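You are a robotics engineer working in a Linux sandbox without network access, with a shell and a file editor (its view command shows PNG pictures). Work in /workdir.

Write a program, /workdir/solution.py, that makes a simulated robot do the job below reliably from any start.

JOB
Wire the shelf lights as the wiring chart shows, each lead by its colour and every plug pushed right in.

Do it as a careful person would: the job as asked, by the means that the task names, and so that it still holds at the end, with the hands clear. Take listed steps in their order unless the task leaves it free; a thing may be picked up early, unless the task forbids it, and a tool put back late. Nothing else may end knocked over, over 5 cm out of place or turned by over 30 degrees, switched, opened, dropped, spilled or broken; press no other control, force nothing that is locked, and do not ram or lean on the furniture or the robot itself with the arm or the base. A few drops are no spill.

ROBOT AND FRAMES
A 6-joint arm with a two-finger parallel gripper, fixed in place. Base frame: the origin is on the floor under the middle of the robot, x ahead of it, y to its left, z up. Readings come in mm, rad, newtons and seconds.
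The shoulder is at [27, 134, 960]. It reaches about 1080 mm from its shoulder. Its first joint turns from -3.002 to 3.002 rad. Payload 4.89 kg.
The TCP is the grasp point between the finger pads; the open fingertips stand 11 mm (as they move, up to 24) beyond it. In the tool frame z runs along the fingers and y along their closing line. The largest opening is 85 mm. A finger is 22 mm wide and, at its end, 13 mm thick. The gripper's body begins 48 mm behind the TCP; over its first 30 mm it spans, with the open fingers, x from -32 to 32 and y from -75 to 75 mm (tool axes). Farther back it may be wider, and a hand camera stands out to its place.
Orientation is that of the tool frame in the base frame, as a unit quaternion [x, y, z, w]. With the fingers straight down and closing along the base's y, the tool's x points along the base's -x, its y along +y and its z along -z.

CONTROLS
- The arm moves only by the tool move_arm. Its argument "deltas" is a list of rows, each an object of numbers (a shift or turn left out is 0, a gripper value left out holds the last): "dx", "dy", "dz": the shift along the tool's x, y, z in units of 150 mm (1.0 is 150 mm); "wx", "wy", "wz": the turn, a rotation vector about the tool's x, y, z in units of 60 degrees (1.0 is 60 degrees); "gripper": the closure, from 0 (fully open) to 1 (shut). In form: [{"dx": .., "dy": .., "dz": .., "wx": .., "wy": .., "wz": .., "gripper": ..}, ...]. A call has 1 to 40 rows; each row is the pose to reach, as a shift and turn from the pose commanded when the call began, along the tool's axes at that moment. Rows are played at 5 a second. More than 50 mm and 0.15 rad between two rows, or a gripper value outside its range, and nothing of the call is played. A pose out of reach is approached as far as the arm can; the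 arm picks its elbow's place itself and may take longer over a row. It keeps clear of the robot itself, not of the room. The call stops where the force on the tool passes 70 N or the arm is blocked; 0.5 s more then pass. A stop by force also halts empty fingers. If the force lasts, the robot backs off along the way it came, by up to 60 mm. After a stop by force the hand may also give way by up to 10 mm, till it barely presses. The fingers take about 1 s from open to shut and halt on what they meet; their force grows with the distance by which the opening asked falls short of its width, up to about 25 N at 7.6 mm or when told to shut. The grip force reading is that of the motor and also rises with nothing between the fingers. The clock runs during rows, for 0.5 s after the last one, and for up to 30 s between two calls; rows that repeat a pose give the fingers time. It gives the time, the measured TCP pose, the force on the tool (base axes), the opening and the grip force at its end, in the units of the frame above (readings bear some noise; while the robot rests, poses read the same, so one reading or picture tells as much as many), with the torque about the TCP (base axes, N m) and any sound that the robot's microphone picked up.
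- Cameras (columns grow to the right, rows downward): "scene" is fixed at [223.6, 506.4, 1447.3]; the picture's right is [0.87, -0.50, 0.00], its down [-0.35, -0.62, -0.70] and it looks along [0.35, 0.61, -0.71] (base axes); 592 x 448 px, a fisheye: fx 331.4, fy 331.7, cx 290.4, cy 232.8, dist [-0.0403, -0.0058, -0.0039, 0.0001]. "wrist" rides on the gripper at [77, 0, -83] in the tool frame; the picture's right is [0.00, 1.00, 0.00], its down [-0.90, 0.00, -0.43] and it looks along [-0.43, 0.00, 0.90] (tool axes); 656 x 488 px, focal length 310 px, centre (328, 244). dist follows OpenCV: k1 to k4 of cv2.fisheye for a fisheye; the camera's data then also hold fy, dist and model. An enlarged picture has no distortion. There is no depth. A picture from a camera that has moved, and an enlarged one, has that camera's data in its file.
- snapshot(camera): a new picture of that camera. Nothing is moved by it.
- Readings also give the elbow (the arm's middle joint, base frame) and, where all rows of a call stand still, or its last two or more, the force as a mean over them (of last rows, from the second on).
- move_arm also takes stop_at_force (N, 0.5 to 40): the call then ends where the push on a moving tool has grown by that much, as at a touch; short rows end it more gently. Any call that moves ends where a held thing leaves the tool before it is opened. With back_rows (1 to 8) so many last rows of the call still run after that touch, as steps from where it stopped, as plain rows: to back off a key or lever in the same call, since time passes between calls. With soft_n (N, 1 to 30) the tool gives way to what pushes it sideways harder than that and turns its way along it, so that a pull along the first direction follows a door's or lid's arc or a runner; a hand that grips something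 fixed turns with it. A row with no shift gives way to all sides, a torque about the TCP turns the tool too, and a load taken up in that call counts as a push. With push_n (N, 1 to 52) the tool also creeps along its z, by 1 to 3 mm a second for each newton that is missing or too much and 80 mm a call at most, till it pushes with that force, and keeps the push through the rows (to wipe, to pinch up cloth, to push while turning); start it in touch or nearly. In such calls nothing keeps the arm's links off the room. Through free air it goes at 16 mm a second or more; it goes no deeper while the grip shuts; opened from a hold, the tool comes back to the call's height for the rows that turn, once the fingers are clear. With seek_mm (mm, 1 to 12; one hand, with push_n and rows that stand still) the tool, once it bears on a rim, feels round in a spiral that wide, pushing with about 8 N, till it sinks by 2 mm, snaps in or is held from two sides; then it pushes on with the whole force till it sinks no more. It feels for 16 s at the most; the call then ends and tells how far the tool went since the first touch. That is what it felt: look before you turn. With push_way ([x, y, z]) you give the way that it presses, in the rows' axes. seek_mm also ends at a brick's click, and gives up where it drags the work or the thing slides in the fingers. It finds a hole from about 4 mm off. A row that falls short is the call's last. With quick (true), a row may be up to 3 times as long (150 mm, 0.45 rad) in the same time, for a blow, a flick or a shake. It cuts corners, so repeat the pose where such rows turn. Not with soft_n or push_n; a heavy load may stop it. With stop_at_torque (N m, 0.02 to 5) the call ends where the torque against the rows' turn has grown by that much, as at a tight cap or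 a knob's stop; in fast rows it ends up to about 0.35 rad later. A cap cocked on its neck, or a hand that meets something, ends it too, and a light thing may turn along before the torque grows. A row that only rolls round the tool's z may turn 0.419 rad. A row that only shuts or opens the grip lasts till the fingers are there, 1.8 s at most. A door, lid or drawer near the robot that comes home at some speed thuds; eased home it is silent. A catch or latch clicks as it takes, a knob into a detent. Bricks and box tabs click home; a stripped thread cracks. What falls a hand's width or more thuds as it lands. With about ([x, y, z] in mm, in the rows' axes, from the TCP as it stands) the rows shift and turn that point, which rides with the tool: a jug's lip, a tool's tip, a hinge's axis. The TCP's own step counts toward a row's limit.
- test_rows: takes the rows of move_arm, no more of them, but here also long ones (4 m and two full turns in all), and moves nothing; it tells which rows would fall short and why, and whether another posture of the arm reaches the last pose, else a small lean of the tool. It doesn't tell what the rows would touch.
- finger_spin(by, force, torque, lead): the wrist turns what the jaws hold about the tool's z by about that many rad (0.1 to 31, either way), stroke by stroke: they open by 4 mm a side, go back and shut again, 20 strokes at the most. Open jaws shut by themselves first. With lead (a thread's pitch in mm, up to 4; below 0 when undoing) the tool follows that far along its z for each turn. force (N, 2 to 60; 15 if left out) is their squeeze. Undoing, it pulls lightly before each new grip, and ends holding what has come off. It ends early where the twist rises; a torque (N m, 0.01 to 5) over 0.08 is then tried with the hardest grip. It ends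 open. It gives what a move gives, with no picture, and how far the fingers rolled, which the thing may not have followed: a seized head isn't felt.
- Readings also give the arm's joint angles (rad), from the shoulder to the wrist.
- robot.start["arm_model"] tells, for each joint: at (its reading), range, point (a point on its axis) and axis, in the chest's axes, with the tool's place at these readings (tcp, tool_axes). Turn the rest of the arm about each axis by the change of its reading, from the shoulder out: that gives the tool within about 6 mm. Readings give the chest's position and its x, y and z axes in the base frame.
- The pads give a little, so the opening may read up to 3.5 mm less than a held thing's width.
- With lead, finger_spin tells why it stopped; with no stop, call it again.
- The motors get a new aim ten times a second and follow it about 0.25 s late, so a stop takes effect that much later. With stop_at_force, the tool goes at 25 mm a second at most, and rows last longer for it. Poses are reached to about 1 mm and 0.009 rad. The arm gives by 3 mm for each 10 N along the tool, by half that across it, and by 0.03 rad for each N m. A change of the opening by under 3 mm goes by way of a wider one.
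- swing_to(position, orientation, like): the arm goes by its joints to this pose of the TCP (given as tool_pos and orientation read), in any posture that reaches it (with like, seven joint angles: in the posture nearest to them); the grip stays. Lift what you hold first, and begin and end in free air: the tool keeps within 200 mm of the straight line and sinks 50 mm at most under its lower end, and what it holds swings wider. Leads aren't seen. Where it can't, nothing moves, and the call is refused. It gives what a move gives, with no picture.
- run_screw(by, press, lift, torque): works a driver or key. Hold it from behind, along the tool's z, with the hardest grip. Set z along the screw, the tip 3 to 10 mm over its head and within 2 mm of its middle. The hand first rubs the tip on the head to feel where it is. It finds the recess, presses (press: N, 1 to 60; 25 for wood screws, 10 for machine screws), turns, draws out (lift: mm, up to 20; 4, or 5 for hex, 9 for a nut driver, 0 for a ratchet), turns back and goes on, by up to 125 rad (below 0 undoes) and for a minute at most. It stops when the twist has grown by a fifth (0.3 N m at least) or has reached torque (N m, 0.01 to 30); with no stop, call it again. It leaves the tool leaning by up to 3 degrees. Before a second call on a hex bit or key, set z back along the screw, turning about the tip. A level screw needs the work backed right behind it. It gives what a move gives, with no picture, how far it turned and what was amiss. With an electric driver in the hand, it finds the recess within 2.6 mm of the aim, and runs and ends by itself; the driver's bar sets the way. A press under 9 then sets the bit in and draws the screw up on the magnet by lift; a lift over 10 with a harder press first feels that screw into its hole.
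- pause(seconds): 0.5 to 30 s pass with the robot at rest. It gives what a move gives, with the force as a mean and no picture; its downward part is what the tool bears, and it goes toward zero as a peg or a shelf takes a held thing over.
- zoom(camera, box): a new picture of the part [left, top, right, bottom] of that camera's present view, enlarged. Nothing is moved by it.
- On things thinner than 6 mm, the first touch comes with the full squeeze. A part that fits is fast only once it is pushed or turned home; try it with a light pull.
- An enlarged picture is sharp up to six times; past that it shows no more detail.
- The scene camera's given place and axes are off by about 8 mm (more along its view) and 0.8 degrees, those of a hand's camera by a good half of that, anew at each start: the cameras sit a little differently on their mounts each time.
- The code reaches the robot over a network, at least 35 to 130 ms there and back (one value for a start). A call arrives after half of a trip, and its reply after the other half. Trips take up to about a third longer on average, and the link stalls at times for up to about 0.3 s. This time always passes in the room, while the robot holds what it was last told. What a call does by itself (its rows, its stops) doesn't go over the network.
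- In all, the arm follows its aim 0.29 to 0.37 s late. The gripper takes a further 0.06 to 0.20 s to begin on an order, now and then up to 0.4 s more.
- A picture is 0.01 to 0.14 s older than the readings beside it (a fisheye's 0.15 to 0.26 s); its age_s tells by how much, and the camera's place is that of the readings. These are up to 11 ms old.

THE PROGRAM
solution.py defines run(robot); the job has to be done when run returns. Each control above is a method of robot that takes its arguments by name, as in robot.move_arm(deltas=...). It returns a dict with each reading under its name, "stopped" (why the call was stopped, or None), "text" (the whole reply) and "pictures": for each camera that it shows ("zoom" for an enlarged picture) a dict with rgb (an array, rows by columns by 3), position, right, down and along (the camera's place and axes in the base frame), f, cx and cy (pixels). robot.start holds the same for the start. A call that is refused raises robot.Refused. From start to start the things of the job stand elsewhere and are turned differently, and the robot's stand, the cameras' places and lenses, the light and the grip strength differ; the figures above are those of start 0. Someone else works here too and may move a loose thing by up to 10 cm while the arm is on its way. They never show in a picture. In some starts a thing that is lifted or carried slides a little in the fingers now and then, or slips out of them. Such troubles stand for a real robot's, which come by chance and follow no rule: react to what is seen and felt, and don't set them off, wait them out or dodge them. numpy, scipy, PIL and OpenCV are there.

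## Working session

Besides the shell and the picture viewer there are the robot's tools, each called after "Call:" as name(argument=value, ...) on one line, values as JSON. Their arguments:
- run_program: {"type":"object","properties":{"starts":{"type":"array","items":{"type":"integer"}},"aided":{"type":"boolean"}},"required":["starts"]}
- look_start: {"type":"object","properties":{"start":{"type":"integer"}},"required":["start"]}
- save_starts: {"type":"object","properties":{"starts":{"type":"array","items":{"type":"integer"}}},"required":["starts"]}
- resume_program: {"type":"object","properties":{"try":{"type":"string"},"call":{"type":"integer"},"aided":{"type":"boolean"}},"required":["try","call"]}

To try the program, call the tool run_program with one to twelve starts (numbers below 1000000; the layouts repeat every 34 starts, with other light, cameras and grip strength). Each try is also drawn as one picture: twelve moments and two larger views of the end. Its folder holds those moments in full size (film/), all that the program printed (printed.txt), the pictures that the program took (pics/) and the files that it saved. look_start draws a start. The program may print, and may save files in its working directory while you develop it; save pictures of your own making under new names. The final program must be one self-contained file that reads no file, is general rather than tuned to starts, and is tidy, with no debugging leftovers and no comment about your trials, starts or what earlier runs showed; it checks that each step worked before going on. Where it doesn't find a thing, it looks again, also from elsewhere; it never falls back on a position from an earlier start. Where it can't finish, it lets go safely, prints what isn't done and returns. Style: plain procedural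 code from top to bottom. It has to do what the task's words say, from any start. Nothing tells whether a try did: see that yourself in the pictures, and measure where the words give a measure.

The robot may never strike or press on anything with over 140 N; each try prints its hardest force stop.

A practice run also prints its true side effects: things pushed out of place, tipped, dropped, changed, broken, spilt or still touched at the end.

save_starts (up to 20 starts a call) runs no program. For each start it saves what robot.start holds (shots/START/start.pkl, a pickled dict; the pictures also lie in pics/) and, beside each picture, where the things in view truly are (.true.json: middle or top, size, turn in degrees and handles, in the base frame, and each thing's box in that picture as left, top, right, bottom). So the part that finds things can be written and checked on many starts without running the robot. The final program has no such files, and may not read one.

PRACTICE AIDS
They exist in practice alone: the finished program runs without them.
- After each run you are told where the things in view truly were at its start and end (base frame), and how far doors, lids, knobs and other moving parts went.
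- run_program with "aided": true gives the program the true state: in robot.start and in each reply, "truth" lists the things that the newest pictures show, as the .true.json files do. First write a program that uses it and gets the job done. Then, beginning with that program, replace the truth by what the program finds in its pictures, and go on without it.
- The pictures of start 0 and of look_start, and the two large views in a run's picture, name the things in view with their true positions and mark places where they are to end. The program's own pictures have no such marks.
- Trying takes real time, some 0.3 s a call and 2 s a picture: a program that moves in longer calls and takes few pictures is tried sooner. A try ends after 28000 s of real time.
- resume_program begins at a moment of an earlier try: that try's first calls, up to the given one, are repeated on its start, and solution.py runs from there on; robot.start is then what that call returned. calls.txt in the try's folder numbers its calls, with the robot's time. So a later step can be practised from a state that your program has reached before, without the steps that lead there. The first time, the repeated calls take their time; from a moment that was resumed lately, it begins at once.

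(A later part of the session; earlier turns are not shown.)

Call:
run_program(starts=[1032,1033,1034,1035,1036,1037,1038,1039,1040,1041,1042,1064])

```text
start 1032: the program ran to its end; ended at 740 s after 307 calls; force stops 0; side effects: none; picture: runs/031_start1032/film.png
truly, at the start (base frame, mm): red lead middle [683.0, 167.0, 743.0]; red plug middle [702.0, 296.0, 747.0], turned -46.0 degrees; red plug middle [812.0, 180.0, 747.0], turned -46.0 degrees; black lead middle [818.0, -71.0, 743.0]; black plug middle [823.0, 49.0, 747.0], turned -36.0 degrees; black plug middle [930.0, -27.0, 747.0], turned -36.0 degrees; blue lead middle [325.0, 537.0, 743.0]; blue plug middle [408.0, 609.0, 747.0], turned -79.0 degrees; blue plug middle [429.0, 501.0, 747.0], turned -79.0 degrees; yellow lead middle [437.0, 384.0, 743.0]; yellow plug middle [518.0, 440.0, 747.0], turned -79.0 degrees; yellow plug middle [534.0, 361.0, 747.0], turned -79.0 degrees; green lead middle [697.0, 151.0, 746.0]; green plug middle [705.0, 249.0, 747.0], turned -29.0 degrees; green plug middle [776.0, 210.0, 747.0], turned -29.0 degrees
truly, at the end (base frame, mm): red lead middle [533.0, 383.0, 758.0]; red plug middle [507.0, 529.0, 784.0], turned -45.0 degrees; red plug middle [679.0, 357.0, 784.0], turned -45.0 degrees; black lead middle [571.0, 344.0, 764.0]; black plug middle [557.0, 483.0, 783.0], turned -45.0 degrees; black plug middle [708.0, 332.0, 784.0], turned -45.0 degrees; blue lead middle [614.0, 299.0, 761.0]; blue plug middle [617.0, 419.0, 784.0], turned -45.0 degrees; blue plug middle [733.0, 303.0, 784.0], turned -45.0 degrees; yellow lead middle [721.0, 192.0, 764.0]; yellow plug middle [760.0, 276.0, 784.0], turned -45.0 degrees;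 yellow plug middle [806.0, 230.0, 784.0], turned -45.0 degrees; green lead middle [834.0, 80.0, 762.0]; green plug middle [874.0, 163.0, 784.0], turned -45.0 degrees; green plug middle [919.0, 117.0, 784.0], turned -45.0 degrees; wiring chart middle [910.0, 500.0, 953.0], turned -45.0 degrees
All five leads are wired as the chart shows, and every plug is right in.

start 1033: the program ran to its end; ended at 735 s after 306 calls; force stops 0; side effects: none; picture: runs/031_start1033/film.png
truly, at the start (base frame, mm): red lead middle [658.0, 262.0, 743.0]; red plug middle [668.0, 392.0, 747.0], turned -43.0 degrees; red plug middle [787.0, 284.0, 747.0], turned -42.0 degrees; black lead middle [850.0, 6.0, 743.0]; black plug middle [903.0, 115.0, 747.0], turned -59.0 degrees; black plug middle [971.0, 1.0, 747.0], turned -59.0 degrees; blue lead middle [378.0, 387.0, 741.0]; blue plug middle [389.0, 496.0, 747.0], turned -36.0 degrees; blue plug middle [478.0, 431.0, 747.0], turned -36.0 degrees; yellow lead middle [547.0, 223.0, 741.0]; yellow plug middle [529.0, 320.0, 747.0], turned -13.0 degrees; yellow plug middle [607.0, 302.0, 747.0], turned -13.0 degrees; green lead middle [630.0, 168.0, 743.0]; green plug middle [685.0, 251.0, 748.0], turned -57.0 degrees; green plug middle [728.0, 184.0, 747.0], turned -57.0 degrees
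truly, at the end (base frame, mm): red lead middle [568.0, 419.0, 757.0]; red plug middle [543.0, 564.0, 784.0], turned -45.0 degrees; red plug middle [715.0, 392.0, 784.0], turned -45.0 degrees; black lead middle [607.0, 380.0, 763.0]; black plug middle [592.0, 518.0, 784.0], turned -45.0 degrees; black plug middle [743.0, 367.0, 784.0], turned -45.0 degrees; blue lead middle [648.0, 336.0, 761.0]; blue plug middle [652.0, 454.0, 784.0], turned -45.0 degrees; blue plug middle [768.0, 338.0, 784.0], turned -45.0 degrees; yellow lead middle [756.0, 228.0, 763.0]; yellow plug middle [795.0, 312.0, 784.0], turned -45.0 degrees; yellow plug middle [841.0, 266.0, 784.0], turned -45.0 degrees; green lead middle [871.0, 114.0, 763.0]; green plug middle [909.0, 198.0, 784.0], turned -45.0 degrees; green plug middle [954.0, 152.0, 784.0], turned -45.0 degrees; wiring chart middle [937.0, 534.0, 953.0], turned -45.0 degrees
All five leads are wired as the chart shows, and every plug is right in.

start 1034: the program ran to its end; ended at 737 s after 305 calls; force stops 0; side effects: none; picture: runs/031_start1034/film.png
truly, at the start (base frame, mm): red lead middle [315.0, 530.0, 743.0]; red plug middle [253.0, 644.0, 747.0], turned -10.0 degrees; red plug middle [411.0, 618.0, 747.0], turned -10.0 degrees; black lead middle [670.0, 501.0, 743.0]; black plug middle [614.0, 608.0, 747.0], turned -6.0 degrees; black plug middle [746.0, 595.0, 747.0], turned -6.0 degrees; blue lead middle [-2.0, 482.0, 743.0]; yellow lead middle [173.0, 546.0, 743.0]; yellow plug middle [107.0, 620.0, 747.0], turned 18.0 degrees; yellow plug middle [184.0, 645.0, 747.0], turned 18.0 degrees; green lead middle [411.0, 449.0, 743.0]; green plug middle [356.0, 531.0, 747.0], turned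 10.0 degrees; green plug middle [435.0, 545.0, 747.0], turned 10.0 degrees
truly, at the end (base frame, mm): red lead middle [154.0, 598.0, 758.0]; red plug middle [35.0, 683.0, 784.0], turned 0.0 degrees; red plug middle [278.0, 683.0, 784.0], turned 0.0 degrees; black lead middle [210.0, 599.0, 760.0]; black plug middle [102.0, 685.0, 784.0], turned 0.0 degrees; black plug middle [316.0, 685.0, 784.0], turned 0.0 degrees; blue lead middle [271.0, 596.0, 762.0]; blue plug middle [190.0, 682.0, 784.0], turned 0.0 degrees; blue plug middle [354.0, 682.0, 784.0], turned 0.0 degrees; yellow lead middle [425.0, 596.0, 763.0]; yellow plug middle [392.0, 683.0, 784.0], turned 0.0 degrees; yellow plug middle [457.0, 683.0, 784.0], turned 0.0 degrees; green lead middle [586.0, 596.0, 763.0]; green plug middle [553.0, 683.0, 784.0], turned 0.0 degrees; green plug middle [617.0, 683.0, 784.0], turned 0.0 degrees; wiring chart middle [342.0, 935.0, 953.0], turned 0.0 degrees
All five leads are wired as the chart shows, and every plug is right in.

start 1035: the program ran to its end; ended at 800 s after 340 calls; force stops 0; side effects: none; picture: runs/031_start1035/film.png
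truly, at the start (base frame, mm): red lead middle [537.0, 179.0, 743.0]; red plug middle [574.0, 304.0, 747.0], turned -54.0 degrees; red plug middle [667.0, 174.0, 747.0], turned -54.0 degrees; black lead middle [709.0, -86.0, 739.0]; black plug middle [770.0, 19.0, 748.0], turned -61.0 degrees; black plug middle [828.0, -100.0, 747.0], turned -64.0 degrees; blue lead middle [333.0, 452.0, 743.0]; blue plug middle [441.0, 471.0, 747.0], turned -50.0 degrees; yellow lead middle [462.0, 147.0, 741.0]; yellow plug middle [464.0, 247.0, 747.0], turned -23.0 degrees; yellow plug middle [535.0, 212.0, 748.0], turned -24.0 degrees; green lead middle [701.0, 38.0, 743.0]; green plug middle [712.0, 137.0, 747.0], turned -30.0 degrees; green plug middle [781.0, 96.0, 747.0], turned -30.0 degrees
truly, at the end (base frame, mm): red lead middle [499.0, 345.0, 760.0]; red plug middle [472.0, 493.0, 784.0], turned -45.0 degrees; red plug middle [644.0, 322.0, 784.0], turned -45.0 degrees; black lead middle [537.0, 311.0, 759.0]; black plug middle [521.0, 447.0, 784.0], turned -45.0 degrees; black plug middle [672.0, 296.0, 784.0], turned -45.0 degrees; blue lead middle [579.0, 265.0, 762.0]; blue plug middle [581.0, 384.0, 785.0], turned -45.0 degrees; blue plug middle [697.0, 268.0, 784.0], turned -45.0 degrees; yellow lead middle [687.0, 156.0, 763.0]; yellow plug middle [725.0, 241.0, 784.0], turned -45.0 degrees; yellow plug middle [771.0, 195.0, 784.0], turned -45.0 degrees; green lead middle [799.0, 45.0, 763.0]; green plug middle [838.0, 127.0, 784.0], turned -45.0 degrees; green plug middle [884.0, 82.0, 784.0], turned -45.0 degrees; wiring chart middle [874.0, 465.0, 953.0], turned -45.0 degrees
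All five leads are wired as the chart shows, and every plug is right in.

start 1036: the program ran to its end; ended at 692 s after 305 calls; force stops 0; side effects: none; picture: runs/031_start1036/film.png
truly, at the start (base frame, mm): red lead middle [498.0, 138.0, 743.0]; red plug middle [528.0, 265.0, 747.0], turned -51.0 degrees; red plug middle [628.0, 140.0, 747.0], turned -51.0 degrees; black lead middle [689.0, -29.0, 744.0]; black plug middle [721.0, 92.0, 747.0], turned -47.0 degrees; black plug middle [805.0, -12.0, 747.0], turned -44.0 degrees; blue lead middle [232.0, 319.0, 741.0]; blue plug middle [284.0, 416.0, 747.0], turned -58.0 degrees; blue plug middle [342.0, 322.0, 747.0], turned -58.0 degrees; yellow lead middle [376.0, 255.0, 743.0]; yellow plug middle [425.0, 341.0, 747.0], turned -53.0 degrees; yellow plug middle [473.0, 277.0, 747.0], turned -53.0 degrees; green lead middle [652.0, 10.0, 743.0]; green plug middle [682.0, 105.0, 747.0], turned -40.0 degrees; green plug middle [741.0, 51.0, 747.0], turned -41.0 degrees
truly, at the end (base frame, mm): red lead middle [462.0, 313.0, 758.0]; red plug middle [437.0, 458.0, 784.0], turned -45.0 degrees; red plug middle [609.0, 286.0, 784.0], turned -45.0 degrees; black lead middle [500.0, 276.0, 762.0]; black plug middle [486.0, 412.0, 784.0], turned -45.0 degrees; black plug middle [637.0, 261.0, 784.0], turned -45.0 degrees; blue lead middle [541.0, 230.0, 764.0]; blue plug middle [546.0, 348.0, 784.0], turned -45.0 degrees; blue plug middle [662.0, 233.0, 784.0], turned -45.0 degrees; yellow lead middle [651.0, 121.0, 763.0]; yellow plug middle [689.0, 206.0, 784.0], turned -45.0 degrees; yellow plug middle [735.0, 160.0, 784.0], turned -45.0 degrees; green lead middle [765.0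, 8.0, 762.0]; green plug middle [803.0, 92.0, 784.0], turned -45.0 degrees; green plug middle [848.0, 47.0, 784.0], turned -45.0 degrees; wiring chart middle [839.0, 429.0, 953.0], turned -45.0 degrees
All five leads are wired as the chart shows, and every plug is right in.

start 1037: the program ran to its end; ended at 729 s after 306 calls; force stops 0; side effects: none; picture: runs/031_start1037/film.png
truly, at the start (base frame, mm): red lead middle [320.0, 611.0, 743.0]; red plug middle [283.0, 735.0, 747.0], turned -21.0 degrees; red plug middle [432.0, 677.0, 747.0], turned -21.0 degrees; black lead middle [720.0, 613.0, 743.0]; black plug middle [628.0, 691.0, 747.0], turned 17.0 degrees; black plug middle [755.0, 728.0, 747.0], turned 17.0 degrees; blue lead middle [45.0, 609.0, 743.0]; blue plug middle [-1.0, 709.0, 747.0], turned -5.0 degrees; blue plug middle [109.0, 699.0, 747.0], turned -5.0 degrees; yellow lead middle [172.0, 610.0, 743.0]; yellow plug middle [155.0, 708.0, 747.0], turned -13.0 degrees; yellow plug middle [232.0, 689.0, 747.0], turned -13.0 degrees; green lead middle [501.0, 573.0, 743.0]; green plug middle [476.0, 669.0, 747.0], turned -9.0 degrees; green plug middle [555.0, 656.0, 747.0], turned -9.0 degrees
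truly, at the end (base frame, mm): red lead middle [207.0, 698.0, 758.0]; red plug middle [85.0, 783.0, 784.0], turned 0.0 degrees; red plug middle [328.0, 783.0, 784.0], turned 0.0 degrees; black lead middle [258.0, 699.0, 761.0]; black plug middle [153.0, 785.0, 784.0], turned 0.0 degrees; black plug middle [366.0, 785.0, 784.0], turned 0.0 degrees; blue lead middle [321.0, 695.0, 764.0]; blue plug middle [240.0, 782.0, 784.0], turned 0.0 degrees; blue plug middle [404.0, 782.0, 784.0], turned 0.0 degrees; yellow lead middle [475.0, 696.0, 762.0]; yellow plug middle [442.0, 783.0, 784.0], turned 0.0 degrees; yellow plug middle [507.0, 783.0, 784.0], turned 0.0 degrees; green lead middle [636.0, 696.0, 762.0]; green plug middle [603.0, 783.0, 784.0], turned 0.0 degrees; green plug middle [667.0, 783.0, 784.0], turned 0.0 degrees; wiring chart middle [390.0, 1047.0, 953.0], turned 0.0 degrees
All five leads are wired as the chart shows, and every plug is right in.

start 1038: the program ran to its end; ended at 711 s after 303 calls; force stops 0; side effects: none; picture: runs/031_start1038/film.png
truly, at the start (base frame, mm): red lead middle [340.0, 544.0, 743.0]; red plug middle [244.0, 631.0, 747.0], turned 10.0 degrees; red plug middle [401.0, 658.0, 747.0], turned 10.0 degrees; black lead middle [648.0, 563.0, 743.0]; black plug middle [621.0, 680.0, 747.0], turned -20.0 degrees; black plug middle [745.0, 634.0, 747.0], turned -20.0 degrees; blue lead middle [-64.0, 513.0, 743.0]; yellow lead middle [132.0, 550.0, 743.0]; yellow plug middle [181.0, 637.0, 747.0], turned -6.0 degrees; green lead middle [468.0, 559.0, 743.0]; green plug middle [449.0, 656.0, 747.0], turned -13.0 degrees; green plug middle [527.0, 639.0, 747.0], turned -13.0 degrees
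truly, at the end (base frame, mm): red lead middle [156.0, 648.0, 758.0]; red plug middle [35.0, 733.0, 784.0], turned 0.0 degrees; red plug middle [278.0, 733.0, 784.0], turned 0.0 degrees; black lead middle [211.0, 647.0, 763.0]; black plug middle [103.0, 735.0, 783.0], turned 0.0 degrees; black plug middle [316.0, 735.0, 784.0], turned 0.0 degrees; blue lead middle [273.0, 646.0, 760.0]; blue plug middle [190.0, 732.0, 784.0], turned 0.0 degrees; blue plug middle [354.0, 732.0, 784.0], turned 0.0 degrees; yellow lead middle [425.0, 646.0, 763.0]; yellow plug middle [392.0, 733.0, 784.0], turned 0.0 degrees; yellow plug middle [457.0, 733.0, 784.0], turned 0.0 degrees; green lead middle [586.0, 646.0, 762.0]; green plug middle [553.0, 733.0, 784.0], turned 0.0 degrees; green plug middle [617.0, 733.0, 784.0], turned 0.0 degrees; wiring chart middle [340.0, 997.0, 953.0], turned 0.0 degrees
All five leads are wired as the chart shows, and every plug is right in.

start 1039: the program ran to its end; ended at 709 s after 307 calls; force stops 0; side effects: none; picture: runs/031_start1039/film.png
truly, at the start (base frame, mm): red lead middle [655.0, 151.0, 744.0]; red plug middle [683.0, 277.0, 747.0], turned -50.0 degrees; red plug middle [785.0, 154.0, 747.0], turned -50.0 degrees; black lead middle [809.0, -55.0, 743.0]; black plug middle [849.0, 59.0, 747.0], turned -53.0 degrees; black plug middle [929.0, -46.0, 747.0], turned -53.0 degrees; blue lead middle [401.0, 438.0, 743.0]; blue plug middle [433.0, 544.0, 747.0], turned -47.0 degrees; blue plug middle [508.0, 464.0, 747.0], turned -47.0 degrees; yellow lead middle [478.0, 343.0, 743.0]; yellow plug middle [525.0, 430.0, 747.0], turned -52.0 degrees; yellow plug middle [575.0, 367.0, 747.0],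 turned -52.0 degrees; green lead middle [747.0, 118.0, 743.0]; green plug middle [784.0, 210.0, 747.0], turned -46.0 degrees; green plug middle [840.0, 153.0, 747.0], turned -46.0 degrees
truly, at the end (base frame, mm): red lead middle [534.0, 382.0, 758.0]; red plug middle [507.0, 529.0, 784.0], turned -45.0 degrees; red plug middle [679.0, 357.0, 784.0], turned -45.0 degrees; black lead middle [572.0, 345.0, 763.0]; black plug middle [557.0, 483.0, 784.0], turned -45.0 degrees; black plug middle [708.0, 332.0, 784.0], turned -45.0 degrees; blue lead middle [613.0, 301.0, 761.0]; blue plug middle [617.0, 419.0, 784.0], turned -45.0 degrees; blue plug middle [733.0, 303.0, 784.0], turned -45.0 degrees; yellow lead middle [722.0, 192.0, 763.0]; yellow plug middle [760.0, 276.0, 784.0], turned -45.0 degrees; yellow plug middle [806.0, 230.0, 784.0], turned -45.0 degrees; green lead middle [835.0, 79.0, 763.0]; green plug middle [874.0, 163.0, 784.0], turned -45.0 degrees; green plug middle [919.0, 117.0, 784.0], turned -45.0 degrees; wiring chart middle [910.0, 500.0, 953.0], turned -45.0 degrees
All five leads are wired as the chart shows, and every plug is right in.

start 1040: the program ran to its end; ended at 732 s after 303 calls; force stops 0; side effects: none; picture: runs/031_start1040/film.png
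truly, at the start (base frame, mm): red lead middle [294.0, 623.0, 743.0]; red plug middle [380.0, 701.0, 747.0], turned -17.0 degrees; black lead middle [736.0, 609.0, 743.0]; black plug middle [624.0, 655.0, 747.0], turned 34.0 degrees; black plug middle [733.0, 730.0, 747.0], turned 34.0 degrees; yellow lead middle [127.0, 561.0, 743.0]; green lead middle [496.0, 609.0, 743.0]; green plug middle [440.0, 690.0, 747.0], turned 10.0 degrees; green plug middle [519.0, 705.0, 747.0], turned 10.0 degrees
truly, at the end (base frame, mm): red lead middle [167.0, 698.0, 758.0]; red plug middle [35.0, 783.0, 783.0], turned 0.0 degrees; red plug middle [278.0, 783.0, 784.0], turned 0.0 degrees; black lead middle [208.0, 698.0, 762.0]; black plug middle [103.0, 785.0, 784.0], turned 0.0 degrees; black plug middle [316.0, 785.0, 784.0], turned 0.0 degrees; blue lead middle [270.0, 695.0, 764.0]; blue plug middle [190.0, 782.0, 784.0], turned 0.0 degrees; blue plug middle [354.0, 782.0, 784.0], turned 0.0 degrees; yellow lead middle [425.0, 696.0, 763.0]; yellow plug middle [392.0, 783.0, 784.0], turned 0.0 degrees; yellow plug middle [457.0, 783.0, 784.0], turned 0.0 degrees; green lead middle [586.0, 696.0, 762.0]; green plug middle [553.0, 783.0, 784.0], turned 0.0 degrees; green plug middle [617.0, 783.0, 784.0], turned 0.0 degrees; wiring chart middle [336.0, 1042.0, 953.0], turned 1.0 degrees
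All five leads are wired as the chart shows, and every plug is right in.

start 1041: the program ran to its end; ended at 750 s after 323 calls; force stops 0; side effects: none; picture: runs/031_start1041/film.png
truly, at the start (base frame, mm): red lead middle [392.0, 567.0, 743.0]; red plug middle [349.0, 690.0, 747.0], turned -19.0 degrees; red plug middle [500.0, 638.0, 747.0], turned -19.0 degrees; black lead middle [759.0, 569.0, 743.0]; black plug middle [692.0, 670.0, 747.0], turned 0.0 degrees; black plug middle [824.0, 670.0, 747.0], turned 0.0 degrees; blue lead middle [68.0, 558.0, 743.0]; blue plug middle [10.0, 652.0, 747.0], turned 2.0 degrees; blue plug middle [120.0, 655.0, 747.0], turned 2.0 degrees; yellow lead middle [322.0, 491.0, 742.0]; yellow plug middle [284.0, 582.0, 747.0], turned -1.0 degrees; yellow plug middle [364.0, 581.0, 747.0], turned -1.0 degrees; green lead middle [636.0, 531.0, 743.0]; green plug middle [556.0, 590.0, 747.0], turned 30.0 degrees; green plug middle [626.0, 630.0, 747.0], turned 30.0 degrees
truly, at the end (base frame, mm): red lead middle [259.0, 646.0, 763.0]; red plug middle [135.0, 733.0, 784.0], turned 0.0 degrees; red plug middle [378.0, 733.0, 784.0], turned 0.0 degrees; black lead middle [308.0, 650.0, 759.0]; black plug middle [203.0, 735.0, 784.0], turned 0.0 degrees; black plug middle [416.0, 735.0, 784.0], turned 0.0 degrees; blue lead middle [372.0, 646.0, 761.0]; blue plug middle [290.0, 732.0, 784.0], turned 0.0 degrees; blue plug middle [454.0, 732.0, 784.0], turned -1.0 degrees; yellow lead middle [525.0, 646.0, 763.0]; yellow plug middle [492.0, 733.0, 784.0], turned 0.0 degrees; yellow plug middle [557.0, 733.0, 784.0], turned 0.0 degrees; green lead middle [686.0, 646.0, 763.0]; green plug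 middle [653.0, 733.0, 784.0], turned 0.0 degrees; green plug middle [717.0, 733.0, 784.0], turned 0.0 degrees; wiring chart middle [440.0, 997.0, 953.0], turned 0.0 degrees
All five leads are wired as the chart shows, and every plug is right in.

start 1042: the program ran to its end; ended at 722 s after 312 calls; force stops 0; side effects: none; picture: runs/031_start1042/film.png
truly, at the start (base frame, mm): red lead middle [489.0, 566.0, 744.0]; black lead middle [732.0, 574.0, 743.0]; black plug middle [832.0, 640.0, 747.0], turned -23.0 degrees; blue lead middle [69.0, 497.0, 742.0]; blue plug middle [43.0, 604.0, 747.0], turned -17.0 degrees; blue plug middle [149.0, 572.0, 747.0], turned -17.0 degrees; yellow lead middle [253.0, 569.0, 743.0]; green lead middle [594.0, 585.0, 743.0]
truly, at the end (base frame, mm): red lead middle [256.0, 648.0, 758.0]; red plug middle [135.0, 733.0, 784.0], turned 0.0 degrees; red plug middle [378.0, 733.0, 784.0], turned 0.0 degrees; black lead middle [311.0, 647.0, 764.0]; black plug middle [203.0, 735.0, 784.0], turned 0.0 degrees; black plug middle [416.0, 735.0, 784.0], turned 0.0 degrees; blue lead middle [373.0, 646.0, 760.0]; blue plug middle [290.0, 732.0, 784.0], turned 0.0 degrees; blue plug middle [454.0, 732.0, 784.0], turned 0.0 degrees; yellow lead middle [525.0, 646.0, 763.0]; yellow plug middle [492.0, 733.0, 784.0], turned 0.0 degrees; yellow plug middle [557.0, 733.0, 784.0], turned 0.0 degrees; green lead middle [686.0, 646.0, 763.0]; green plug middle [653.0, 733.0, 784.0], turned 0.0 degrees; green plug middle [717.0, 733.0, 784.0], turned 0.0 degrees; wiring chart middle [440.0, 997.0, 953.0], turned 0.0 degrees
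All five leads are wired as the chart shows, and every plug is right in.

start 1064: the program ran to its end; ended at 792 s after 347 calls; force stops 0; side effects: none; picture: runs/031_start1064/film.png
truly, at the start (base frame, mm): red lead middle [379.0, 527.0, 743.0]; red plug middle [327.0, 647.0, 747.0], turned -14.0 degrees; red plug middle [482.0, 606.0, 747.0], turned -14.0 degrees; black lead middle [763.0, 470.0, 743.0]; black plug middle [706.0, 576.0, 747.0], turned -5.0 degrees; black plug middle [838.0, 564.0, 747.0], turned -5.0 degrees; blue lead middle [91.0, 477.0, 743.0]; blue plug middle [71.0, 585.0, 747.0], turned -19.0 degrees; blue plug middle [174.0, 549.0, 747.0], turned -19.0 degrees; yellow lead middle [326.0, 470.0, 744.0]; yellow plug middle [287.0, 572.0, 747.0], turned 4.0 degrees; yellow plug middle [384.0, 547.0, 748.0], turned -9.0 degrees; green lead middle [636.0, 561.0, 743.0]; green plug middle [599.0, 653.0, 747.0], turned -1.0 degrees; green plug middle [679.0, 651.0, 747.0], turned -1.0 degrees; energy row ticket middle [-115.0, 508.0, 769.0], turned 0.0 degrees
truly, at the end (base frame, mm): red lead middle [256.0, 598.0, 758.0]; red plug middle [135.0, 683.0, 784.0], turned 0.0 degrees; red plug middle [378.0, 683.0, 784.0], turned 0.0 degrees; black lead middle [311.0, 598.0, 764.0]; black plug middle [203.0, 685.0, 784.0], turned 0.0 degrees; black plug middle [416.0, 685.0, 784.0], turned 0.0 degrees; blue lead middle [370.0, 596.0, 762.0]; blue plug middle [290.0, 682.0, 784.0], turned 0.0 degrees; blue plug middle [454.0, 682.0, 784.0], turned 0.0 degrees; yellow lead middle [527.0, 596.0, 763.0]; yellow plug middle [492.0, 683.0, 784.0], turned 0.0 degrees; yellow plug middle [557.0, 683.0, 784.0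], turned 0.0 degrees; green lead middle [684.0, 596.0, 763.0]; green plug middle [653.0, 683.0, 784.0], turned 0.0 degrees; green plug middle [717.0, 683.0, 784.0], turned 0.0 degrees; wiring chart middle [430.0, 939.0, 953.0], turned 0.0 degrees
All five leads are wired as the chart shows, and every plug is right in.
```

```bash
cd /workdir && md5sum solution.py solution_031.py && wc -l solution.py && ls runs | tail -20
```

```text
b9d1bac5a64b51b1fff79c7f41c8eb4a  solution.py
b9d1bac5a64b51b1fff79c7f41c8eb4a  solution_031.py
1300 solution.py
030_start1024
030_start1025
030_start1026
030_start1027
030_start1028
030_start1029
030_start1030
030_start1031
031_start1032
031_start1033
031_start1034
031_start1035
031_start1036
031_start1037
031_start1038
031_start1039
031_start1040
031_start1041
031_start1042
031_start1064
```

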